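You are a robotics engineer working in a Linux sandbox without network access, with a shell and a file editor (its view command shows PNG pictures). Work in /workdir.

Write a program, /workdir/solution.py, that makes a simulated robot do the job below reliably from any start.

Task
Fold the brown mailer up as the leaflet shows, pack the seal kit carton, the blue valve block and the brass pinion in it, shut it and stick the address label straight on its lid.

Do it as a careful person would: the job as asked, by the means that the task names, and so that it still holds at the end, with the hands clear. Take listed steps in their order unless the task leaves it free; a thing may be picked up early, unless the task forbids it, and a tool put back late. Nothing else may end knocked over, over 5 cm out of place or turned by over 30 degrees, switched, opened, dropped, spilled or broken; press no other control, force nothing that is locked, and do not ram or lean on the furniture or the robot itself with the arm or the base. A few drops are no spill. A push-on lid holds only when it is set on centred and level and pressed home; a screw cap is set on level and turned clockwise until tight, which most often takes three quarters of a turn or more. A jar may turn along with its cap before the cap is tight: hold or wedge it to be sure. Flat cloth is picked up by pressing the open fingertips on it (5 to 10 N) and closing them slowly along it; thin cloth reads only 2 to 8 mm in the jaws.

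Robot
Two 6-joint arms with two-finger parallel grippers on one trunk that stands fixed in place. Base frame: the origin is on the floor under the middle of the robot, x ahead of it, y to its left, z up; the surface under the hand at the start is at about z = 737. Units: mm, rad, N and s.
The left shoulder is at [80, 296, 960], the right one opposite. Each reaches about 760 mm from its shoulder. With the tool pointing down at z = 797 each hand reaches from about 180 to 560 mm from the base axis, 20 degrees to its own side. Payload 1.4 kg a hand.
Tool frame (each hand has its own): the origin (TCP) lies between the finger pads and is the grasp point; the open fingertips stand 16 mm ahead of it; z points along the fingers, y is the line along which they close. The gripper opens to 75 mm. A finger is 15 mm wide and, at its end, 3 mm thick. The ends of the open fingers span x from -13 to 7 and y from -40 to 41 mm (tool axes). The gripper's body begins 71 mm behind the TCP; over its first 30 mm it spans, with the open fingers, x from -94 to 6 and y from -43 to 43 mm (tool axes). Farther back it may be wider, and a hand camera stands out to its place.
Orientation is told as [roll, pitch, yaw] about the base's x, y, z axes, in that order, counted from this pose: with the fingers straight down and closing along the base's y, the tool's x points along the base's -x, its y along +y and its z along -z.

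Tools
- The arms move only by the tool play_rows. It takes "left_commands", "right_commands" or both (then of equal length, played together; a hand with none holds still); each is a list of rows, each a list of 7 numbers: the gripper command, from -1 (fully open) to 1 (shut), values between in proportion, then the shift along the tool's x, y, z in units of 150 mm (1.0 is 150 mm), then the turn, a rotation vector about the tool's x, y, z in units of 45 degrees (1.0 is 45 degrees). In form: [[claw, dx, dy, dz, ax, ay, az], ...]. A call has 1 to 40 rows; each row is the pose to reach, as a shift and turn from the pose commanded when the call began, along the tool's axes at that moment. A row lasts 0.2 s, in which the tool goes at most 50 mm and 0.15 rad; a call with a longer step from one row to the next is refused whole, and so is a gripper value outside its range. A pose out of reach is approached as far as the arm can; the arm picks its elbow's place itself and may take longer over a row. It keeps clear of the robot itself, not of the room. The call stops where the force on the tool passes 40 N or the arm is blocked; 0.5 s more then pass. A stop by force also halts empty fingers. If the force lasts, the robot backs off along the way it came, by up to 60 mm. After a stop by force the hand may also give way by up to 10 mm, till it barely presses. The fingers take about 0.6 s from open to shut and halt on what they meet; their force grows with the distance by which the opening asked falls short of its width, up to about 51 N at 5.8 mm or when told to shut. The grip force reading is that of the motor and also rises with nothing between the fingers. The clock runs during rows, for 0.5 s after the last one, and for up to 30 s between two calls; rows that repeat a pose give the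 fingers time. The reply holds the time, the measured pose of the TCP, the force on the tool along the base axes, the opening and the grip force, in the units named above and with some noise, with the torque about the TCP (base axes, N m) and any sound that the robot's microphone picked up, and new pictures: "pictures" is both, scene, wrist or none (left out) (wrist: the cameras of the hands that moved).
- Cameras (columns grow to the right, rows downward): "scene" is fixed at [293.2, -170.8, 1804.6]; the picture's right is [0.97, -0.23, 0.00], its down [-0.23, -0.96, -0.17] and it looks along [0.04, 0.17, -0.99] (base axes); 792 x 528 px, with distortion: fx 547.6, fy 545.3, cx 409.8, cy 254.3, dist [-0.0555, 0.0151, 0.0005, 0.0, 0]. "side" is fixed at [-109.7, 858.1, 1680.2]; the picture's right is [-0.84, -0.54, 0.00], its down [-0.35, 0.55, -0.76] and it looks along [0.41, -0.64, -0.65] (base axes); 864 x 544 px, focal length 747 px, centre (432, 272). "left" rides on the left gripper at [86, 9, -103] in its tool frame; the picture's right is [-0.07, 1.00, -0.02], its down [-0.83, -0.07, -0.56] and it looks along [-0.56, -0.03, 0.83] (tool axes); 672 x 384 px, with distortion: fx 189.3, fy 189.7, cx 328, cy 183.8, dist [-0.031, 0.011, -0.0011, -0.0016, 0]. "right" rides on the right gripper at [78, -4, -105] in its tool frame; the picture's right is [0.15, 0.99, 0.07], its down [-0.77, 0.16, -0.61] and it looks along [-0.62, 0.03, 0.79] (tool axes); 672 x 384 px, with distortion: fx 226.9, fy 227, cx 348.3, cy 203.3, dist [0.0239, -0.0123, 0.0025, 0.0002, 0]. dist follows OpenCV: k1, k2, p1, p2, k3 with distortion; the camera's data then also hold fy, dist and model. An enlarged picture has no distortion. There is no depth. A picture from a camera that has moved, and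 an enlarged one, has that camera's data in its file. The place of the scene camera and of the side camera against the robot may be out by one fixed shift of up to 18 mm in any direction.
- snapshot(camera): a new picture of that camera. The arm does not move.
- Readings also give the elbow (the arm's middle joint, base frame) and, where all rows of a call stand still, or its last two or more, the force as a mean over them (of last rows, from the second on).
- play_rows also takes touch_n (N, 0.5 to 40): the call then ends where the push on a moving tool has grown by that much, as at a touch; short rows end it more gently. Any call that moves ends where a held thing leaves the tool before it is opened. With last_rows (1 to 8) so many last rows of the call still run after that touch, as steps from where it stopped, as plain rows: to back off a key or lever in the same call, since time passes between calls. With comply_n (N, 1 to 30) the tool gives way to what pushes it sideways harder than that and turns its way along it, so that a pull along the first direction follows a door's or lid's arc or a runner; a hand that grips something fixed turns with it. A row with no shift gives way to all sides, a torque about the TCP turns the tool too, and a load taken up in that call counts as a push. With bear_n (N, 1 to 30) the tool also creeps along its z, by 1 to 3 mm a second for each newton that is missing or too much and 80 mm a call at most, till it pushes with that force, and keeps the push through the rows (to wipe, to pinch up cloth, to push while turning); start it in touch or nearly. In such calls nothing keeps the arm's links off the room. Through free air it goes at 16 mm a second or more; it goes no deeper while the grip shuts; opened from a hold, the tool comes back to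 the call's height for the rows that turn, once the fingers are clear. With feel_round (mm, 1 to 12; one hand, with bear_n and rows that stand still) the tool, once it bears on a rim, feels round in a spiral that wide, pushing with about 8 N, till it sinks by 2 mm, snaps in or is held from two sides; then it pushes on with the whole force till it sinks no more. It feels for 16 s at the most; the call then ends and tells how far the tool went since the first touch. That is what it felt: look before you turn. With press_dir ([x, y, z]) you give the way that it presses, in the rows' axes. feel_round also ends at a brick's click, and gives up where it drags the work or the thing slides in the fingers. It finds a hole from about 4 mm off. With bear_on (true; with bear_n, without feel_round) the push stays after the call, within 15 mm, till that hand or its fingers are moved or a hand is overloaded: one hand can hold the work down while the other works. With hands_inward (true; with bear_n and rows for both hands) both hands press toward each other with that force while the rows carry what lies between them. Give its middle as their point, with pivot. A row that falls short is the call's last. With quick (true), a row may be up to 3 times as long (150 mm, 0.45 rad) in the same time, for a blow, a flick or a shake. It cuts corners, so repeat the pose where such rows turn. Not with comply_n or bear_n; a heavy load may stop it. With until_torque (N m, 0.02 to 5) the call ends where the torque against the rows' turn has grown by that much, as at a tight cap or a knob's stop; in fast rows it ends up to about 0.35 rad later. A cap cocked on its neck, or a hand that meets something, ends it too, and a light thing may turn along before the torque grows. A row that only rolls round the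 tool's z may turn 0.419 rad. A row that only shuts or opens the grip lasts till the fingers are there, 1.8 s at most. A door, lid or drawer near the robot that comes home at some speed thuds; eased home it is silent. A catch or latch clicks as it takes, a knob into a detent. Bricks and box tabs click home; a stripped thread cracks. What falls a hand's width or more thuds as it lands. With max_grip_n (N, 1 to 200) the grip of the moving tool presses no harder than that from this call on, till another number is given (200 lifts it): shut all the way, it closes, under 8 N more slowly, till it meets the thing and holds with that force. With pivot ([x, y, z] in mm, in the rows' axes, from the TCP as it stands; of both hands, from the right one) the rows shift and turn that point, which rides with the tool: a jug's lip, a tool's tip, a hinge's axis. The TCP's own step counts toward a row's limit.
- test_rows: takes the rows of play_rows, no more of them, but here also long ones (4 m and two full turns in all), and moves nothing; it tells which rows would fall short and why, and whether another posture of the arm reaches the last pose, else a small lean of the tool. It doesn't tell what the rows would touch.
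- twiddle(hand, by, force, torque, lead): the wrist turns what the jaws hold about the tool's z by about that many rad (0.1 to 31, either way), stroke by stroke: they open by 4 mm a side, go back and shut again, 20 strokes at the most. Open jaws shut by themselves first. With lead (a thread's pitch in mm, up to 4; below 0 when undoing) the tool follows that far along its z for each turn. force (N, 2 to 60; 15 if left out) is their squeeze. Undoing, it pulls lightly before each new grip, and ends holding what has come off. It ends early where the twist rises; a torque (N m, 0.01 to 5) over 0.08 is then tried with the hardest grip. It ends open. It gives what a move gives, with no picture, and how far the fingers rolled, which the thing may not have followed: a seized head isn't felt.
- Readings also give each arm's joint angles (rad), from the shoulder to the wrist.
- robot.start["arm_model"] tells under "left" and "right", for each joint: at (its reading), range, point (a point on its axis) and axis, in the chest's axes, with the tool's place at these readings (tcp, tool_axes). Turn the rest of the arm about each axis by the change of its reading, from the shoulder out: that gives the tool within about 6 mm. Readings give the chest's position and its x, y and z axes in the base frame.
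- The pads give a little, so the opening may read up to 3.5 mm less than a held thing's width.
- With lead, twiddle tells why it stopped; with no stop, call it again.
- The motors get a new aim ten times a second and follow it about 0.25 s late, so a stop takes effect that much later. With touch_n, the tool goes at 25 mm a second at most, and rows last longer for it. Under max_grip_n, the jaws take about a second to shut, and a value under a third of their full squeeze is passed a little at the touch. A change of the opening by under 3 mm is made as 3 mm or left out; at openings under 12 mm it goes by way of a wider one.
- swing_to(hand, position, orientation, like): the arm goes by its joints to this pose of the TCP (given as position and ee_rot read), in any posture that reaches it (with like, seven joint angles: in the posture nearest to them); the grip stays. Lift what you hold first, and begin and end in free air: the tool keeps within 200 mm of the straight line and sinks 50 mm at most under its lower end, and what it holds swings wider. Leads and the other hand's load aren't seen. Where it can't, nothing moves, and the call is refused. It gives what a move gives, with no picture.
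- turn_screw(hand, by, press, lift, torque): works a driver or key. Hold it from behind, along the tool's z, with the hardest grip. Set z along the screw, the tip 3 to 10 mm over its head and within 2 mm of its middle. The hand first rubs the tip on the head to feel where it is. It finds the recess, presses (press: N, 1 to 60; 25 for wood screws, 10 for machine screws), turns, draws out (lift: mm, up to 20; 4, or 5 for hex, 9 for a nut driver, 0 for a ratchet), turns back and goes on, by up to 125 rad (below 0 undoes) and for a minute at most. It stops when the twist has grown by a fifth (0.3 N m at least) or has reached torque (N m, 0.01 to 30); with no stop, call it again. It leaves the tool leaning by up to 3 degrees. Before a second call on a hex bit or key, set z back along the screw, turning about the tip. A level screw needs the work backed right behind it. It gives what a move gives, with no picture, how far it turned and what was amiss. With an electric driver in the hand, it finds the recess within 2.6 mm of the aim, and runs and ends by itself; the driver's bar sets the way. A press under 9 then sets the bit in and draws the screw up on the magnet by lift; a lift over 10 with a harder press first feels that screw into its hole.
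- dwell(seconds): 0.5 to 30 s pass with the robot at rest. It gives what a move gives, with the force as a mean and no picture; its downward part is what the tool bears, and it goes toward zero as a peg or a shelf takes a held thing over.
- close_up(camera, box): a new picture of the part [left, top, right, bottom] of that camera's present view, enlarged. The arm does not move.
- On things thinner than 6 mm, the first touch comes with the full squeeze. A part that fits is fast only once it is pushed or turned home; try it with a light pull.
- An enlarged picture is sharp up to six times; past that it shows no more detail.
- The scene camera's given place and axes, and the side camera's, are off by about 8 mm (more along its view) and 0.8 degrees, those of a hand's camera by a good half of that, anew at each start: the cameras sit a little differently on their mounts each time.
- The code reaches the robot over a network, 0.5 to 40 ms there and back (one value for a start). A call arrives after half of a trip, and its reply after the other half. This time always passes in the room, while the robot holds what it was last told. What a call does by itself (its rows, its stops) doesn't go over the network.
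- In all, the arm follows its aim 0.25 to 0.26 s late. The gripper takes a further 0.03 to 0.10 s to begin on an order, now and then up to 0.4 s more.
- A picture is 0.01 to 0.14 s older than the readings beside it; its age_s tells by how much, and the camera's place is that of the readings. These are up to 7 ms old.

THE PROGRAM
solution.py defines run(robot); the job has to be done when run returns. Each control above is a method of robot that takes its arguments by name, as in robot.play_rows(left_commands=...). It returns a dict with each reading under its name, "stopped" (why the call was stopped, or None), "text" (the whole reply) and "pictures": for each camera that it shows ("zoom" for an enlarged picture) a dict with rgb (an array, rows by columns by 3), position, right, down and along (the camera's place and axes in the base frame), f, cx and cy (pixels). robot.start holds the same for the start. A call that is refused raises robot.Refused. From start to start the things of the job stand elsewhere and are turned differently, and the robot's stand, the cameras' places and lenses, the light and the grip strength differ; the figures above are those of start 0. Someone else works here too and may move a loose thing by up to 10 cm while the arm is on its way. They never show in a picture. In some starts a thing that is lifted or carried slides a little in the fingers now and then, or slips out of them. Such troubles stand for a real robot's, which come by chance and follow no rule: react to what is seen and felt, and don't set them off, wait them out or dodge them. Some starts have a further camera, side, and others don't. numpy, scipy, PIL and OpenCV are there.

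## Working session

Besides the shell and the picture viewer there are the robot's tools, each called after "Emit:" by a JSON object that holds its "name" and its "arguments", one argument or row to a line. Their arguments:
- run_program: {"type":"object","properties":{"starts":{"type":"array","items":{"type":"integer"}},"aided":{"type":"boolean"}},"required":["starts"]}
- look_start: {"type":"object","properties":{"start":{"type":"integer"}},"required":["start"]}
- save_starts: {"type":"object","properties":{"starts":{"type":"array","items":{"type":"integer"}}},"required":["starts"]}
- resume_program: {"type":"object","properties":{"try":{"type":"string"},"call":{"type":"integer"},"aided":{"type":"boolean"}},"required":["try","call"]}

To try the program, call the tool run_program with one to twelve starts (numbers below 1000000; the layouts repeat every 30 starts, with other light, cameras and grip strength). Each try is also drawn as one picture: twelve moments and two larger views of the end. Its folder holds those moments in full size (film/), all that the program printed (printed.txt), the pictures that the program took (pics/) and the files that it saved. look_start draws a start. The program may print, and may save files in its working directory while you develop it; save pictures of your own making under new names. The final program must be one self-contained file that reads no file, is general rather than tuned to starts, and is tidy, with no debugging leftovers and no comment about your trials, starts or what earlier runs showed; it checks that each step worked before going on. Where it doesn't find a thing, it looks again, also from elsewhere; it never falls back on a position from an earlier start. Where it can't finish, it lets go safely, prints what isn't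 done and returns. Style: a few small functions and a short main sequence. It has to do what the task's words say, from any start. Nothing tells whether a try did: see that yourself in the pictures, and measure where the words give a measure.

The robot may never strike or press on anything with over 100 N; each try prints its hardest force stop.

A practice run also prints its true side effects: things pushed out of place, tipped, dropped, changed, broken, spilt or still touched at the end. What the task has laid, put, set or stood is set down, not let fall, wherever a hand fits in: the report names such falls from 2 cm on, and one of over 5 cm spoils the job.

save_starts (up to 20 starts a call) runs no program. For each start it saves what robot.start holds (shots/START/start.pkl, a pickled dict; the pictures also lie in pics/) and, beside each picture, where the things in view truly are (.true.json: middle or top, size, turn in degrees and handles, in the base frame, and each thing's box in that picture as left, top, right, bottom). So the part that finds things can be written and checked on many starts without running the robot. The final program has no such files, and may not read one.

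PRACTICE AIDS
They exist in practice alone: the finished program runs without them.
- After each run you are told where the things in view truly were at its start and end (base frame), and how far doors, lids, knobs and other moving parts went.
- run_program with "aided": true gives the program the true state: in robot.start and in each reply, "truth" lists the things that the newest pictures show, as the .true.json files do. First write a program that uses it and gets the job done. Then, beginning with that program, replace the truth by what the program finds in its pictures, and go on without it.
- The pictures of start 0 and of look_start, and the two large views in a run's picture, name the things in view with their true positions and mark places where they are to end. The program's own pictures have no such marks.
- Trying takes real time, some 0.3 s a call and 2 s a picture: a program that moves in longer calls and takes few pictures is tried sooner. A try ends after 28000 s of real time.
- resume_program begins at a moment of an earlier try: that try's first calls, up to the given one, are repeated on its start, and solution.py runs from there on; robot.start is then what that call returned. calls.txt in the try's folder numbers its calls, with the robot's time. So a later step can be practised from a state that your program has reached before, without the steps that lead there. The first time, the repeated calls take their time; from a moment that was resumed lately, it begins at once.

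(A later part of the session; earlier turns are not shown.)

```bash
cd /workdir && ls && wc -l src/*.py && cat mk && cat last
```

```text
__pycache__
ba.py
cal0.py
cal1.py
dry.py
errs.pkl
exp
feas.py
feas2.py
fit0.py
geo.py
kin0.py
last
lay.py
mk
mont.py
off.py
old
pics
runs
scan
shots
solution.py
src
start0
t.py
tab.py
tops.pkl
   95 src/bench.py
  119 src/dev.py
  149 src/find.py
  212 src/fold.py
  114 src/kin.py
   70 src/label.py
   34 src/main.py
  132 src/model.py
  129 src/motion.py
  143 src/pack.py
  101 src/shut.py
  151 src/vision.py
 1449 total
#!/usr/bin/env python3
# mk exp.py [stop=STAGE] [from=RUN:STAGE]
import zlib,sys,os,base64,pickle
os.chdir('/workdir'); o=dict(a.split('=') for a in sys.argv[1:] if '=' in a); fs=[a for a in sys.argv[1:] if '=' not in a]
s=''.join(open(f).read() for f in [f'src/{n}.py' for n in 'kin motion model vision bench find fold pack shut label main dev'.split() if os.path.exists(f'src/{n}.py')]+fs)
res=None
if 'from' in o:
    run,st=o['from'].split(':'); b=open(f'runs/{run}/ck_{st}.pkl','rb').read(); res=(o.get('as',st),base64.b64encode(b).decode()); print('resume',run,'call',pickle.loads(zlib.decompress(b))['call'])
s+=f'\nRESUME={res!r}\nSTOP={o.get("stop")!r}\n'
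open('solution.py','w').write(s); compile(s,'solution.py','exec'); os.system('date')
#!/bin/bash
# last [n runs] [cols] [width]
cd /workdir; rm -f pics/m.png; date; ds=$(ls -d runs/* | sort -V | tail -${1:-1}); for d in $ds; do echo "== $d"; cut -c1-300 $d/log.txt; done; f=$(find $ds -name 's[0-9]*.jpg' | sort -V); [ -n "$f" ] && ./mont.py ${2:-3} ${3:-520} $f; true
```

```bash
cd /workdir && cat src/kin.py src/motion.py src/model.py
```

```text
import re
from functools import partial

import cv2
import numpy as np
from scipy import ndimage
from scipy.spatial import cKDTree
from scipy.spatial.transform import Rotation

X, Y, Z = np.eye(3)
LEVEL = X + Y


class Failed(Exception):
    """A step could not be done."""


# ---------------------------------------------------------------- geometry

def vec(*a):
    return np.array(a, float)


def unit(v):
    return np.asarray(v) / np.linalg.norm(v, axis=-1, keepdims=True)


def dot(a, b):
    return (a * b).sum(-1)


def spin(degrees):
    """The matrix of a rotation vector given in degrees."""
    return cv2.Rodrigues(np.radians(degrees))[0]


def toward(a, b, degrees):
    """The direction that lies so many degrees from a toward b."""
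    return a * np.cos(np.radians(degrees)) + b * np.sin(np.radians(degrees))


def attitude(pointing, camera_side):
    """Tool axes with the fingers along `pointing` and the hand camera toward `camera_side`."""
    z = unit(pointing)
    y = unit(np.cross(z, camera_side))
    return np.column_stack([np.cross(y, z), y, z])


# ---------------------------------------------------------------- arms

DOWN = attitude(-Z, -X)
TIP = vec(-2, 0, 16)
STIFFNESS = vec(1400, 1400, 1400, 175, 175, 175)  # N mm for each degree
CHEST = vec(0, 0, 800), 0, (143, 390, 53)
JOINT_RANGE = np.array([[-148, 173], [-88, 118], [24, 175], [-88, 88], [-88, 88], [-118, 118]])


def shoulder(sign):
    return vec(60, 300 * sign, 960)


def joints(sign, p, R):
    """Joint angles in degrees that put the fingertips at these poses; sign is 1 for the left arm, -1 for the right."""
    wrist, (x, y, z) = p - R @ (TIP + (44, 0, 166.3)) - shoulder(sign), np.moveaxis(R, -1, 0)
    out = unit(wrist * LEVEL)
    across, pitch = out @ spin(-90 * Z), np.arctan2(-z @ Z, dot(z, out))
    r, h = dot(wrist, out) - 20 - 74 * np.cos(pitch), wrist @ Z + 74 * np.sin(pitch)
    upper, fore, d = 264, np.hypot(245, 60), np.clip(np.hypot(r, h), 20, 516.2)
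    lift = np.arctan2(r, h) - np.arccos((upper ** 2 + d ** 2 - fore ** 2) / (2 * upper * d))
    elbow = np.pi - np.arccos((upper ** 2 + fore ** 2 - d ** 2) / (2 * upper * fore)) + np.arctan2(60, 245)
    return np.degrees([np.arctan2(out @ Y, out @ X), lift, elbow, pitch - lift - elbow + np.pi / 2,
                       np.arcsin(dot(z, across)), np.arctan2(dot(x, across), dot(y, across))]).T


def chain(sign, q):
    """A point on each joint's axis, and the axes."""
    pan = spin(q[0] * Z)
    upper, fore, wrist = (pan @ spin(a * Y) for a in np.cumsum(q[1:4]) - (0, 90, 90))
    links = [shoulder(sign), pan @ (20, 0, 0), upper @ (0, 0, 264), fore @ (245, 0, 60), wrist @ (74, 0, 0), 0 * X]
    return np.cumsum(links, axis=0), np.array([Z, pan @ Y, pan @ Y, pan @ Y, wrist @ Z, wrist @ spin(q[4] * Z) @ X])


def bent(sign, p, R, bends):
    """Where a pose of the fingertips gets to when the joints turn on by `bends`."""
    points, axes = chain(sign, joints(sign, p, R))
    for point, axis, bend in zip(points[::-1], axes[::-1], bends[::-1]):
        turn = spin(axis * bend)
        p, R = point + turn @ (p - point), turn @ R
    return p, R


def leeway(sign, p, R):
    """Degrees that the joints have left at these poses; below zero a pose is out of reach."""
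    q = joints(sign, p, R)
    stretch = 257 - 258 * np.cos(np.radians(q[..., 2] / 2 - 7))
    return np.minimum(np.minimum(q - JOINT_RANGE[:, 0], JOINT_RANGE[:, 1] - q).min(-1), stretch)


def skin(gap):
    """Points on a hand and its camera, from the fingertips and in the hand's axes."""
    half = [(x, gap / 2 + y, -d) for d, y, xs in ((0, 2, (-6, 6)), (36, 10, (-38, 8)), (72, 26, (-92, -43, 8))) for x in xs]
    half += [(8, 44, -105), (-94, 44, -105), (112, 12, -138), (98, 12, -119), (94, 12, -153), (-12, 30, -200), (-72, 30, -200)]
    return np.vstack([half, np.multiply(half, (1, -1, 1))])


def outside(points, middle, heading, half):
    """How far the nearest of the points is from an upright block."""
    return (abs((points - middle) @ spin(heading * Z)) - half).max(-1).min(-1)


def room(blocks, sign, p, R, gap):
    """The leeway of the joints or, where that is less, half of the mm that the hand has to spare beside the blocks."""
    points = p[..., None, :] + skin(gap) @ np.swapaxes(R, -1, -2)
    return np.min([leeway(sign, p, R)] + [outside(points, *block) / 2 - 5 for block in blocks], axis=0)


def to(p=None, R=None, gap=None, force=0 * X, speed=150, wait=0):
    """A waypoint of the fingertips and the force they press with there; a pose or gap left out stays."""
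    return p, R, gap, force, speed, wait


class Hand:
    """One arm. `at` and `axes` tell where its fingertips are; `p`, `R`, `gap` and `push` what they were told."""

    def __init__(self, side, reading):
        self.side, self.sign = side, 1 if side == "left" else -1
        self.error = np.zeros(17)  # joint zeros, shift and tilt of the shoulder, shift and turn of the camera
        self.contact = 0 * X  # from the fingertips to where the hand presses, in its own axes
        self.read(reading)
        self.gap = self.width
        self.relax()

    def read(self, reading):
        R = Rotation.from_euler("xyz", reading[self.side + "_ee_rot"]).as_matrix() @ DOWN
        self.reading = reading[self.side + "_position"] + R @ TIP, R
        self.width = reading[self.side + "_grip_width"]

    def relax(self):
        self.aim, self.push = self.reading, 0 * X
        self.p, self.R = self.true(*self.aim)

    @property
    def at(self):
        return self.true(*self.reading)[0]

    @property
    def axes(self):
        return self.true(*self.reading)[1]

    @property
    def force(self):
        """What the fingertips press with, reckoned from how far the joints are bent."""
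        q = joints(self.sign, *self.reading)
        points, axes = chain(self.sign, q)
        return np.linalg.pinv(np.cross(axes, self.reading[0] - points) / STIFFNESS[:, None]) @ (joints(self.sign, *self.aim) - q)

    def true(self, p, R):
        """The true pose that goes with one read from the motors."""
        p, R = bent(self.sign, p, R, self.error[:6])
        root, tilt = shoulder(self.sign), spin([*self.error[9:11], 0])
        return root + self.error[6:9] + tilt @ (p - root), tilt @ R

    def aim_for(self, p, R, force):
        """The pose to tell the motors, so that the soft joints press with `force` at the true pose (p, R)."""
        root, tilt = shoulder(self.sign), spin([*self.error[9:11], 0])
        p, R = root + (p - root - self.error[6:9]) @ tilt, tilt.T @ R
        points, axes = chain(self.sign, joints(self.sign, p, R))
        return bent(self.sign, p, R, np.cross(axes, p + R @ self.contact - points) @ force / STIFFNESS - self.error[:6])

    def steps(self, waypoints):
        """One (place, axes, gap, force) for each row along the waypoints."""
        steps = [(self.p, self.R, self.gap, self.push)]
        for *goal, speed, wait in waypoints:
            p, R, gap, force = steps[-1]
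            p1, R1, gap1, force1 = (old if new is None else new for old, new in zip(steps[-1], goal))
            turn = Rotation.from_matrix(R.T @ R1).as_rotvec(degrees=True)
            (a, A), (b, B) = self.aim_for(p, R, force), self.aim_for(p1, R1, force1)
            count = max(np.linalg.norm(p1 - p) / (0.2 * speed), np.linalg.norm(b - a) / 35,
                        Rotation.from_matrix(A.T @ B).magnitude() / 0.12, abs(gap1 - gap) / 25, 1)
            for k in np.linspace(0, 1, int(np.ceil(count)) + 1)[1:]:
                steps.append((p + (p1 - p) * k, R @ spin(turn * k), gap + (gap1 - gap) * k, force + (force1 - force) * k))
            steps += steps[-1:] * round(wait / 0.2)
        return steps[1:]

    def row(self, p, R, gap, force):
        (p0, R0), (p, R) = self.aim, self.aim_for(p, R, force)
        shift = (p - R @ TIP - p0 + R0 @ TIP) @ R0 / 150
        turn = Rotation.from_matrix(R0.T @ R).as_rotvec(degrees=True) / 45
        return [float(v) for v in (np.clip(1 - gap / 37.5, -1, 1), *shift, *turn)]


class Arms:
    def __init__(self, robot):
        self.robot, self.heard = robot, ""
        self.left, self.right = self.hands = [Hand(side, robot.start) for side in ("left", "right")]

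    def note(self, reply):
        """Takes the readings from a reply. A thing that leaves the fingers shows in their width, so that stop is let pass."""
        self.heard += reply["text"]
        trouble = reply["stopped"] or "out of reach" in reply["text"] and "a pose was out of reach"
        for hand in self.hands:
            hand.read(reply)
            if trouble:
                hand.relax()
        if trouble and "left the tool" not in trouble:
            raise Failed(trouble)

    def swing(self, hand, p, R):
        """Goes through free air by the joints."""
        place, axes = aim = hand.aim_for(p, R, 0 * X)
        angles = Rotation.from_matrix(axes @ DOWN).as_euler("xyz")
        self.note(self.robot.swing_to(hand=hand.side, position=(place - axes @ TIP).tolist(), orientation=angles.tolist()))
        hand.p, hand.R, hand.push, hand.aim = p, R, 0 * X, aim

    def move(self, paths, **options):
        """Plays {hand: waypoints} together."""
        self.play({hand: hand.steps(path) for hand, path in paths.items()}, **options)

    def play(self, steps, **options):
        count = min(max(map(len, steps.values())), 40)
        part = {hand: steps.get(hand) or hand.steps([to(force=None)]) for hand in self.hands}
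        part = {hand: (s + s[-1:] * count)[:count] for hand, s in part.items()}
        reply = self.robot.play_rows(**{h.side + "_commands": [h.row(*step) for step in s] for h, s in part.items()}, **options)
        for hand, s in part.items():
            hand.p, hand.R, hand.gap, hand.push = s[-1]
            hand.aim = hand.aim_for(hand.p, hand.R, hand.push)
        self.note(reply)
        rest = {hand: s[count:] for hand, s in steps.items()}
        if reply["stopped"]:
            log('stop', reply["stopped"][:60])  #DEV
            row = int(re.search(r"row (\d+)", reply["stopped"])[1])
            rest = {hand: hand.steps([to(*s[row - 1])]) + steps.get(hand, [])[row:] for hand, s in part.items()}
        if any(rest.values()):
            self.play(rest, **options)

    def go(self, hand, *waypoints, **options):
        self.move({hand: waypoints}, **options)

    def settle(self, hand):
        """Makes up for what friction keeps a free hand short of its goal, and returns that much."""
        short = hand.p - hand.at
        self.go(hand, to(hand.p + short))
        return short


# ---------------------------------------------------------------- the mailer

def blank():
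    """The panels of the flat blank: name -> (parent, the way it lies from its crease, crease, outline).
    x runs from the middle of the floor toward the lid, y to the left."""
    def across(*half):
        return np.array(half + tuple((x, -y) for x, y in half[::-1]))

    def along(*half):
        return np.array(half + tuple((-x, y) for x, y in half[::-1]))

    panels = {"floor": (None, X, 0, across((-66.5, 108.3), (66.5, 108.3))),
              "front": ("floor", -X, 66.5, across((-138.4, 105), (-66.5, 105))),
              "back": ("floor", X, 66.5, across((66.5, 105), (139.4, 105))),
              "lid": ("back", X, 139.4, across((139.4, 97), (268.5, 97))),
              "tuck": ("lid", X, 268.5, across((268.5, 92.3), (315.6, 92.3), (329.7, 85.8), (335.6, 72.5)))}
    ear = np.array([(69.5, 105), (69.5, 166.6), (120.8, 166.6), (134.3, 141.5), (136.7, 105)])
    wing = np.array([(141.5, 97), (146.6, 114.9), (157, 130.4), (175.8, 147), (196.7, 160.3), (239.6, 160.3), (262, 97)])
    for side, s in ("left", 1), ("right", -1):
        panels[side + " front ear"] = "front", s * Y, 105, ear * (-1, s)
        panels[side + " back ear"] = "back", s * Y, 105, ear * (1, s)
        panels[side + " wing"] = "lid", s * Y, 97, wing * (1, s)
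        panels[side + " outer"] = "floor", s * Y, 108.3, along((67.4, 108.3), (67.4, 181.3)) * (1, s)
        panels[side + " top"] = side + " outer", s * Y, 181.3, along((63.6, 181.3), (63.4, 188)) * (1, s)
        panels[side + " inner"] = side + " top", s * Y, 188, along((63.4, 188), (60.5, 258.4)) * (1, s)
    return panels


PANELS = blank()


class Mailer:
    """Where the mailer lies (x, y, the table's height, heading) and how far each crease is folded."""
    thickness = 2

    def __init__(self, *pose):
        self.pose = vec(*pose)
        self.fold = {name: np.zeros(1) for name in PANELS}

    @property
    def R(self):
        return spin(self.pose[3] * Z)

    def __call__(self, *p):
        """From the mailer's axes to the robot's."""
        return self.pose[:3] + np.squeeze(p) @ self.R.T

    def local(self, p):
        return (p - self.pose[:3]) @ self.R

    def placed(self, sign, p, R, gap=None, force=0 * X, *rest):
        """Takes a waypoint from the mailer's axes, with y counted toward the hand's own side, to the robot's."""
        mirror = vec(1, sign, 1)
        axes = self.R * mirror
        return (None if p is None else self(p * mirror), None if R is None else axes @ R * mirror, gap, axes @ force, *rest)

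    def folded(self, degrees, *names):
        for name in names:
            self.fold[name][:] = degrees

    def frames(self):
        """For each panel the axes and the origin that carry it from the flat blank to its place."""
        frames = {None: (self.R, self(0, 0, 1.5))}
        for name, (parent, out, crease, _) in PANELS.items():
            R, origin = frames[parent]
            turned = R @ spin(vec(out[1], -out[0], 0) * self.fold[name])
            frames[name] = turned, origin + (R - turned) @ out * crease
        return frames

    def faces(self):
        """Each panel's corners and normal."""
        frames = self.frames()
        return [(frames[name][1] + panel[3] @ frames[name][0].T[:2], frames[name][0][:, 2]) for name, panel in PANELS.items()]

    @staticmethod
    def edges(brown, light):
        """How much each point along some outward lines of pixels looks like the card's edge."""
        card = brown[:, :-12] > np.nanpercentile(np.append(brown[:, 0], 0.4), 65) - 0.15
        return (brown[:, 4:-8] - brown[:, 8:-4]) * card * (light[:, 12:] > 0.45 * light[:, :-12])


class Label:
    """Where the label lies: its middle, and the heading of its long side."""
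    thickness = 0

    def __init__(self, *pose):
        self.pose = vec(*pose)

    def faces(self):
        return [(self.pose[:3] + oblong(-48, 48, -32, 32) @ spin(self.pose[3] * Z).T[:2], Z)]

    @staticmethod
    def edges(brown, light):
        return np.log(light[:, 4:-8] / light[:, 8:-4])


def oblong(x0, x1, y0, y1):
    return vec((x0, y0), (x1, y0), (x1, y1), (x0, y1))


def covered(faces, eye, points):
    """Which rays from the eye through these points meet one of the faces."""
    hit = np.zeros(len(points), bool)
    for corners, normal in faces:
        depth = (corners[0] - eye) @ normal / ((points - eye) @ normal + 1e-9)
        inward = np.cross(normal, np.roll(corners, -1, 0) - corners)
        sides = (eye + (points - eye) * depth[:, None]) @ inward.T - (corners * inward).sum(1)
        hit |= (depth > 0) & ((sides >= 0).all(1) | (sides <= 0).all(1))
    return hit


def silhouette(faces, eye, thickness):
    """Points of the faces' edges that stand against the background, as weights of the corners;
    also the shift from the middle of the card to its skin, and the directions along and out of the edges."""
    corners = np.vstack([c for c, _ in faces])
    rows, first, pick = [], 0, np.eye(len(corners))
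    for face, normal in faces:
        for i in range(len(face)):
            a, b = first + i, first + (i + 1) % len(face)
            edge = corners[b] - corners[a]
            out = unit(np.cross(edge, corners[a] - eye))
            out *= np.sign(out @ (corners[a] - face.mean(0)))
            rest = normal * np.sign(normal @ out) * thickness / 2, unit(edge), out
            for k in np.linspace(0, 1, int(np.linalg.norm(edge) / 4) + 2)[1:-1]:
                rows.append((pick[a] * (1 - k) + pick[b] * k, *rest))
        first += len(face)
    weights, skin, along, out = map(np.array, zip(*rows))
    points = weights @ corners
    free = ~covered(faces, eye, points + out) & ~covered(faces, eye, points + 4 * out)
    return weights[free], skin[free], along[free], out[free]
```

```bash
cd /workdir && cat src/vision.py src/bench.py src/find.py
```

```text
# ---------------------------------------------------------------- seeing

ARM_SPREAD = vec(1, 1, 1, 3, 3, 3, 10, 5, 3, 0.8, 0.8, 4, 4, 4, 0.3, 0.3, 0.3)
SCENE_SPREAD = vec(10, 10, 12, 0.6, 0.6, 0.6)


class View:
    """A picture. Its camera's place is put right by `error`, which may get better known later."""

    def __init__(self, picture, error, hand=None):
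        self.data, self.error, self.hand, self.reading = picture, error, hand, hand and hand.reading
        self.rgb = cv2.GaussianBlur(picture["rgb"].astype("f"), (0, 0), 0.8)
        self.light = self.rgb.mean(2)
        self.brown = (self.rgb[..., 0] - self.rgb[..., 2]) / (self.light + 20)

    def camera(self):
        eye, axes = self.data["position"], np.column_stack([self.data[k] for k in ("right", "down", "along")])
        if not self.hand:
            return eye + self.error[:3], spin(self.error[3:]) @ axes
        (p0, R0), (p, R) = self.reading, self.hand.true(*self.reading)
        return p + R @ ((eye - p0) @ R0 + self.error[11:14]), R @ spin(self.error[14:]) @ R0.T @ axes

    def pixels(self, points):
        (eye, axes), lens = self.camera(), self.data
        d = (points - eye) @ axes
        x, y = np.moveaxis(d[..., :2] / np.maximum(d[..., 2:], 1), -1, 0).clip(-9, 9)
        r, (k1, k2, p1, p2, k3) = np.minimum(x * x + y * y, 6), lens.get("dist", np.zeros(5))
        bulge = 1 + r * (k1 + r * (k2 + r * k3))
        return np.stack([lens["cx"] + lens["f"] * (x * bulge + 2 * p1 * x * y + p2 * (r + 2 * x * x)),
                         lens["cy"] + lens.get("fy", lens["f"]) * (y * bulge + p1 * (r + 2 * y * y) + 2 * p2 * x * y)], -1)


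def sample(image, pixels):
    return cv2.remap(image, pixels.astype("f"), None, cv2.INTER_LINEAR, borderValue=(np.nan,) * 3)


def match_edges(view, thing, reach):
    """Pairs the thing's silhouette with the edges that the picture shows within `reach` pixels of it.
    Returns a function of the thing's corners that tells by how many pixels each pair misses."""
    faces = thing.faces()
    weights, skin, along, out = silhouette(faces, view.camera()[0], thing.thickness)
    points = weights @ np.vstack([c for c, _ in faces]) + skin
    here, ahead, outside = view.pixels(np.array([points, points + along, points + out]))
    normal = unit((ahead - here)[:, ::-1] * (1, -1) + 1e-9)
    normal *= np.sign((normal * (outside - here)).sum(1))[:, None]
    offsets = np.arange(-reach - 3, reach + 3.1, 0.5)
    lines = here[:, None] + offsets[:, None] * normal[:, None]
    step = np.nan_to_num(thing.edges(sample(view.brown, lines), sample(view.light, lines)))
    found = step.max(1) > 0.07
    goal = (here * normal).sum(1) + offsets[6:-6][step.argmax(1)]
    return lambda corners: ((view.pixels(weights @ corners + skin) * normal).sum(1) - goal)[found]


def match_fingertips(views):
    """The same for a hand's open fingertips: they are what stays dark in all of its pictures."""
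    view, light = views[0], np.max([v.light for v in views], axis=0)

    def tips(back=0):
        p, R = view.hand.true(*view.reading)
        return view.pixels(p + np.array([(6, 39, -back), (6, -39, -back)]) @ R.T)

    seen = []
    for tip, root in zip(tips(), tips(20)):
        near = tip + np.moveaxis(np.mgrid[-22:22:0.25, -22:22:0.25], 0, -1)
        patch = sample(light, near)
        dark = near[patch < np.percentile(patch, (3, 50)).mean()]
        ahead = dark @ unit(tip - root)
        seen.append(dark[ahead > ahead.max() - 2].mean(0))
    return lambda corners: np.tile((tips() - seen).ravel(), 100)


def align(views, thing, unknowns, reach=24, also=()):
    """Tunes the unknowns, given as (array, spread), until the thing's silhouette fits the pictures.
    Returns how many points of it lie on an edge in the end."""
    spread = np.concatenate([np.broadcast_to(s, len(a)) for a, s in unknowns])
    start = np.concatenate([a for a, _ in unknowns])

    def misses(change):
        values = iter(start + change * spread)
        for array, _ in unknowns:
            array[:] = [next(values) for _ in array]
        corners = np.vstack([c for c, _ in thing.faces()])
        return np.concatenate([match(corners) for match in matches])

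    change, nudges = np.zeros(len(start)), np.eye(len(start))
    for width in np.geomspace(reach, 3, 7).round():
        matches = [match_edges(view, thing, width) for view in views] + list(also)
        miss = misses(change)
        slope = np.column_stack([misses(change + 0.01 * nudge) - miss for nudge in nudges]) / 0.01
        step = 0 * change
        for _ in range(6):
            weighted = slope.T / (1 + ((miss + slope @ step) * 4 / width) ** 2) / (10 * width)
            step = -np.linalg.solve(weighted @ slope + nudges, weighted @ miss + change)
        change += step
        miss = misses(change)
    return (abs(miss) < 1.5).sum()


def disc(radius):
    return radius * np.array([toward(X, Y, a)[:2] for a in range(0, 360, 20)])


# How the things look from above on a mid-grey table: height, mm for each pixel, coloured outlines.
PATTERNS = {
    "mailer": (3, 8, [(panel[3], (190, 155, 110)) for panel in PANELS.values()]),
    "label": (75, 4, [(oblong(-24, 94, -60, 60), (70, 70, 70)), (oblong(-48, 48, -32, 32), (185, 185, 182))]),
    "carton": (16, 2.5, [(oblong(-35, 35, -23, 23), (190, 190, 185)), (oblong(-35, 35, 6, 23), (85, 150, 105))]),
    "block": (8, 2.5, [(oblong(-35, 35, -18, 18), (30, 85, 170))]),
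    "pinion": (8, 2.5, [(disc(18), (130, 110, 75))])}


def ground(middle, length, width, step):
    """A level grid of points around `middle`."""
    return middle + np.moveaxis(np.mgrid[-length / 2:length / 2:step, -width / 2:width / 2:step, :1][..., 0], 0, -1)


def table_colour(view, grid):
    pixels = view.pixels(grid)
    brown = sample(view.brown, pixels)
    return np.nanmedian(sample(view.rgb, pixels)[brown < np.nanpercentile(brown, 20) + 0.15], axis=0)


def contrast(rgb, table):
    """How colours differ from the table's: lighter, warmer, greener, and in all. Great differences level off at 1."""
    shades = np.nan_to_num(np.log((rgb + 15) / (table + 15)), nan=-1) @ vec((0.3, 0.3, 0.3), (1, 0, -1), (-1, 2, -1)).T
    size = np.linalg.norm(shades, axis=-1, keepdims=True)
    return (np.dstack([shades, size]) / np.hypot(size, 0.3)).astype("f")


def spot(view, name, middle, length, width):
    """Seeks a thing on a part of the table. Returns how well it matches (1 at best), its place and its heading."""
    height, coarse, shapes = PATTERNS[name]
    radius = max(np.linalg.norm(outline, axis=1).max() for outline, _ in shapes) + 6 * coarse
    table, heading = table_colour(view, ground(middle, length, width, 5)), 0
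    for step, turns in (coarse, range(0, 360, 12)), (coarse / 2.5, range(-8, 9)):
        grid, r = ground(middle + height * Z, length, width, step), int(radius / step)
        seen, found = contrast(sample(view.rgb, view.pixels(grid)), table), []
        for angle in heading + np.array([0] if name == "pinion" else turns):
            drawn = np.full((2 * r + 1, 2 * r + 1, 3), 150.0)
            for outline, colour in shapes:
                cv2.fillPoly(drawn, [np.int32((outline @ spin(angle * Z)[1::-1, :2].T / step + r) * 16)], colour, shift=4)
            pattern = contrast(drawn, 150)
            near = ndimage.distance_transform_edt(pattern[..., 3] == 0) * step < 5.5 * coarse
            match = (2 * cv2.matchTemplate(seen, pattern, cv2.TM_CCORR)
                     - cv2.matchTemplate((seen ** 2).sum(2), near.astype("f"), cv2.TM_CCORR)) / (pattern ** 2).sum()
            found.append((match.max(), grid[r:-r, r:-r].reshape(-1, 3)[match.argmax()] - height * Z, angle))
        score, middle, heading = max(found, key=lambda f: f[0])
        length = width = 2 * radius + 6 * coarse
    return score, middle, (heading + 180) % 360 - 180


# ---------------------------------------------------------------- the work bench

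TABLE = ground(vec(500, 50, 0), 900, 1500, 5)


class Bench(Arms):
    """The arms together with the cameras and with what is known of the things."""

    def __init__(self, robot):
        super().__init__(robot)
        self.box, self.label, self.parts, self.plan = Mailer(380, 0, 740, 0), None, {}, {}
        self.scene_error, self.blocks, self.free_top = np.zeros(6), [CHEST], None

    def view(self, hand):
        reply = self.robot.snapshot(camera=hand.side)
        return View(reply["pictures"][hand.side], hand.error, hand)

    def overview(self, middle=None, radius=None):
        """The scene camera's picture: all of it, or enlarged around a place."""
        if middle is None:
            return View(self.robot.snapshot(camera="scene")["pictures"]["scene"], self.scene_error)
        whole = View(self.robot.start["pictures"]["scene"], self.scene_error)
        ring = whole.pixels(middle + radius * np.array([toward(X, Y, a) for a in range(0, 360, 20)]))
        part = np.clip([ring.min(0), ring.max(0)], 0, whole.light.shape[::-1]).astype(int)
        return View(self.robot.close_up(camera="scene", box=part.ravel().tolist())["pictures"]["zoom"], self.scene_error)

    def locate(self):
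        """Sees where the mailer has got to and how its creases stand."""
        view = self.overview(self.box(60, 0, 0), 340)
        unknowns = [(self.box.pose, (20, 20, 0, 6))] + [(angle, 8) for angle in self.box.fold.values() if angle % 90]
        keep(self, view)  #DEV
        count = align([view], self.box, unknowns, 24)
        located(self, view, count)  #DEV

    def inland(self, points):
        """How far points are from the table's edge and from whatever stands on it for good."""
        return ndimage.map_coordinates(self.free_top, np.moveaxis(points - TABLE[0, 0], -1, 0)[:2] / 5, order=1, cval=-99)

    def easiest(self, hand, places, attitudes, gap, enough=15, blocks=()):
        """The room and the attitude of the first choice that has enough of it at all these places, or else the most."""
        rooms = [min(enough, *(room([*self.blocks, *blocks], hand.sign, p, R, gap) for p in places)) for R in attitudes]
        return max(rooms), attitudes[np.argmax(rooms)]

    def work(self, hand, *waypoints, **options):
        """Plays waypoints given in the mailer's axes. If the other hand holds it down, that one braces against the push."""
        steps, other = {hand: hand.steps(self.box.placed(hand.sign, *w) for w in waypoints)}, self.other(hand)
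        if other.push[2] < -5:
            steps[other] = [(other.p, other.R, other.gap, other.push * Z - 0.65 * force * LEVEL) for *_, force in steps[hand]]
        self.play(steps, **options)

    def other(self, hand):
        return self.right if hand is self.left else self.left

    def reach(self, hand, p, R):
        self.swing(hand, *self.box.placed(hand.sign, p, R)[:2])

    def where(self, hand):
        return self.box.local(hand.at) * (1, hand.sign, 1)

    def park(self, *hands):
        for hand in hands or self.hands:
            aside = vec(0, 540 * hand.sign, 960)
            if not np.allclose(hand.p, aside):
                self.swing(hand, aside, attitude(-Z, -Y * hand.sign))

    def expect(self, condition, complaint):
        if not condition:
            raise Failed(complaint)


class Rehearsal(Bench):
    """Goes through the steps in thought only, and notes the hands' poses in the mailer's axes."""

    def __init__(self, bench):
        super().__init__(bench.robot)
        self.label, self.blocks, self.poses = bench.label, bench.blocks, {}

    def play(self, steps, **options):
        for hand in steps:
            for hand.p, hand.R, hand.gap, hand.push in steps[hand]:
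                hand.reading = hand.p, hand.R
                for p, R in hand.reading, hand.aim_for(hand.p, hand.R, hand.push):
                    roughly = hand.sign, *p // 12, *R.ravel() // 0.15, hand.gap // 15
                    self.poses[roughly] = hand.sign, self.box.local(p), R, hand.gap

    def swing(self, hand, p, R):
        self.play({hand: [(p, R, hand.gap, 0 * X)]})

    def locate(self):
        pass

    def expect(self, condition, complaint):
        pass


# ---------------------------------------------------------------- finding the things

LOOKS = [((0, 60, 120), -Z, Y - X), ((40, 190, 50), (0, -0.1, -1), -X), ((0, 120, 60), (0, -1.2, -1), -X),
         ((60, 60, 50), (0.6, -0.3, -1), -X), ((20, 40, 50), (0.6, -0.4, -1), Y), ((-90, 70, 50), -Z, Y),
         ((-60, 200, 100), -Z, Y - X)]


def seek(bench, name):
    """Looks for a thing all over the table, if need be with the hands' cameras too. Returns its place and heading."""
    bench.park()
    region = vec(450, 50, bench.box.pose[2]), 1300 if name == "mailer" else 900, 1500
    found = [spot(bench.overview(), name, *region)]
    for hand, x, y in (bench.left, 390, 340), (bench.left, 280, 520), (bench.right, 390, -380):
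        if found[-1][0] < 0.42:
            bench.swing(hand, vec(x, y, 950), DOWN)
            found.append(spot(bench.view(hand), name, *region))
            bench.park(hand)
    score, place, heading = max(found, key=lambda f: f[0])
    spotted(bench, name, score, place, heading, len(found))  #DEV
    bench.expect(score > 0.32, f"the {name} is not to be seen")
    return place, heading


def calibrate(bench, around):
    """Learns where the hands and the cameras truly are, from pictures of the flat blank taken around a given pose."""
    views = {hand: [] for hand in bench.hands}
    for hand in bench.hands:
        bench.go(hand, to(gap=75))
        for p, pointing, camera_side in LOOKS:
            pose = around.placed(hand.sign, p, attitude(pointing, camera_side))[:2]
            if room(bench.blocks, hand.sign, *pose, 75) > 5:
                bench.swing(hand, *pose)
                views[hand].append(bench.view(hand))
        bench.park(hand)
    everything = sum(views.values(), [bench.overview(bench.box(90, 0, 0), 330)])
    keep(bench, *everything)  #DEV
    if not bench.scene_error.any():
        seen = np.median([spot(view, "mailer", bench.box(0, 0, 0), 1100, 1100)[1] for view in everything[1::3]], axis=0)
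        bench.scene_error[:3], bench.box.pose[:3] = seen - bench.box.pose[:3], seen
    unknowns = [(bench.box.pose, (30, 30, 10, 5)), (bench.scene_error, SCENE_SPREAD)] + [(hand.error, ARM_SPREAD) for hand in views]
    count = align(everything, bench.box, unknowns, 40, [match_fingertips(v) for v in views.values()])
    calibrated(bench, count, len(everything))  #DEV


def map_table(bench):
    """The bare top is what has the table's smoothly changing colour and hangs together with the mailer's place."""
    view, grid = bench.overview(), TABLE + bench.box.pose[2] * Z
    rgb, colour, (x, y, _) = sample(view.rgb, view.pixels(grid)), table_colour(view, grid), np.moveaxis(grid / 500, -1, 0)
    terms = np.dstack([x ** 0, x, y, x * x, x * y, y * y])
    for limit in 0.5, 0.4, 0.35:
        top = contrast(rgb, colour)[..., 3] < limit
        colour = (terms @ np.linalg.lstsq(terms[top], rgb[top], rcond=None)[0]).clip(0)
    card = covered(bench.box.faces(), bench.box(1e4 * Z), grid.reshape(-1, 3)).reshape(top.shape)
    parts = [np.linalg.norm(grid - place, axis=-1) < 55 for place, _ in bench.parts.values()]
    top = ndimage.median_filter(top, 5) | ndimage.binary_dilation(card, iterations=2) | np.any(parts, axis=0)
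    cores = ndimage.label(ndimage.distance_transform_edt(top) > 10)[0]
    top = ndimage.distance_transform_edt(cores != np.median(cores[card & (cores > 0)])) <= 10
    top |= card | ndimage.binary_closing(top, iterations=4)
    bench.free_top = 5 * (ndimage.distance_transform_edt(top) - ndimage.distance_transform_edt(~top))
    save(np.nan_to_num(np.where((abs(bench.free_top) < 6)[..., None], (255, 0, 0), rgb))[::-1, ::-1].astype(np.uint8))  #DEV


def find_label(bench):
    place, heading = seek(bench, "label")
    bench.label = label = Label(*place + 75 * Z, heading)
    align([bench.overview(label.pose[:3], 160)], label, [(label.pose, (8, 8, 0, 5))], 14)
    spotted(bench, 'label', 1, label.pose[:3], label.pose[3], 0)  #DEV
    bench.blocks = [CHEST, (label.pose[:3] + 23 * toward(X, Y, label.pose[3]) - 75 * Z, label.pose[3], (71, 60, 75))]


def survey(bench):
    place, heading = seek(bench, "mailer")
    bench.box = Mailer(*place, heading)
    calibrate(bench, Mailer(380, 0, 820, 0))
    find_label(bench)
    bench.parts = {name: seek(bench, name) for name in PARTS}
    map_table(bench)


# ---------------------------------------------------------------- making room

class Need:
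    """The space that a step takes, in the mailer's axes, and the place chosen for it."""

    def __init__(self, rehearsal, action):
        box, rehearsal.poses = rehearsal.box, {}
        edges = silhouette(box.faces(), box(1e4 * Z), 0)[0] @ np.vstack([corners for corners, _ in box.faces()])
        self.outline = box.local(edges[::4]) * LEVEL
        action(rehearsal)
        self.poses, self.place = list(rehearsal.poses.values()), None

    def room(self, bench, places):
        origin, R = places[:, :3], np.array([spin(heading * Z) for heading in places[:, 3]])
        rim, overhang = origin[:, None] + self.outline @ R.swapaxes(1, 2), 0.3 * (67 - self.outline[:, 0]).clip(0)
        spare = np.minimum((bench.inland(rim) + overhang).min(1), outside(rim, *bench.blocks[1]))
        hands = [room(bench.blocks, sign, origin + R @ p, R @ axes, gap) for sign, p, axes, gap in self.poses]
        return np.min([spare / 2, *hands], axis=0)


def make_plan(bench):
    """Chooses where the mailer is to lie for each step, so that the hands have room and it is seldom moved."""
    rehearsal, z = Rehearsal(bench), bench.box.pose[2]
    bench.plan = {name: Need(rehearsal, action) for name, (_, _, action) in STEPS.items()}
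    places = np.array([(x, y, z, h) for x in range(290, 431, 10) for y in range(-60, 221, 20) for h in range(-40, 31, 5)])
    liking = -np.linalg.norm((places - (380, 0, z, 0)) / (30, 30, 1, 6), axis=1)
    needs = list(bench.plan.values())
    rooms = np.array([need.room(bench, places) for need in needs])
    while needs:
        serves = np.logical_and.accumulate(rooms >= np.minimum(rooms.max(1, keepdims=True) - 2, 7))
        count = serves.any(1).sum()
        best = np.where(serves[count - 1], rooms[:count].min(0).clip(None, 15) + liking, -np.inf).argmax()
        for need in needs[:count]:
            need.place = places[best]
        log('plan', count, places[best], rooms[:count, best])  #DEV
        needs, rooms = needs[count:], rooms[count:]


def make_room(bench, name):
    """Slides the mailer to the place chosen for a step, unless it lies well enough."""
    need, slide = bench.plan[name], STEPS[name][0]
    bench.locate()
    for _ in range(3):
        here, there = need.room(bench, np.array([bench.box.pose, need.place]))
        if here > min(there - 2.5, 5) and np.linalg.norm((bench.box.pose - need.place) * (1, 1, 0, 3)) < 30:
            break
        slide(bench, Mailer(*need.place[:2], bench.box.pose[2], need.place[3]))
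        bench.locate()


def drag(bench, goal, grip=vec(10, 140, 3), force=4):
    """Presses a fingertip of each hand on the mailer and slides it along."""
    box, strokes = bench.box, {}
    for hand in bench.hands:
        p = spin((np.clip(box.pose[3], -35, 35) - box.pose[3]) * Z) @ (grip * (1, hand.sign, 1))
        out = unit((box(p) - shoulder(hand.sign)) * LEVEL)
        choices = [attitude(-Z, hand.sign * Y - X)] + [attitude(k * out - Z, hand.sign * np.cross(Z, out)) for k in (0.2, 0.5, 0.9)]
        R = bench.easiest(hand, [box(p), box(p + 110 * Z), goal(p)], choices, 0)[1]
        bench.swing(hand, box(p + 110 * Z), R)
        strokes[hand] = [to(box(p + 20 * Z), gap=0), to(box(p - 3 * Z), speed=60), to(force=-force * Z)]
    bench.move(strokes)
    ends = {hand: goal(box.local(hand.at)) for hand in strokes}
    for _ in range(2):
        bench.move({hand: [to(hand.p + (ends[hand] - hand.at) * LEVEL, force=-force * Z, speed=60)] for hand in strokes})
    state(bench, 'drag')  #DEV
    box.pose[:] = goal.pose
    bench.move({hand: [to(hand.at), to(hand.at + 90 * Z), to(hand.at + (0, 90 * hand.sign, 130))] for hand in strokes})
    bench.park()
```

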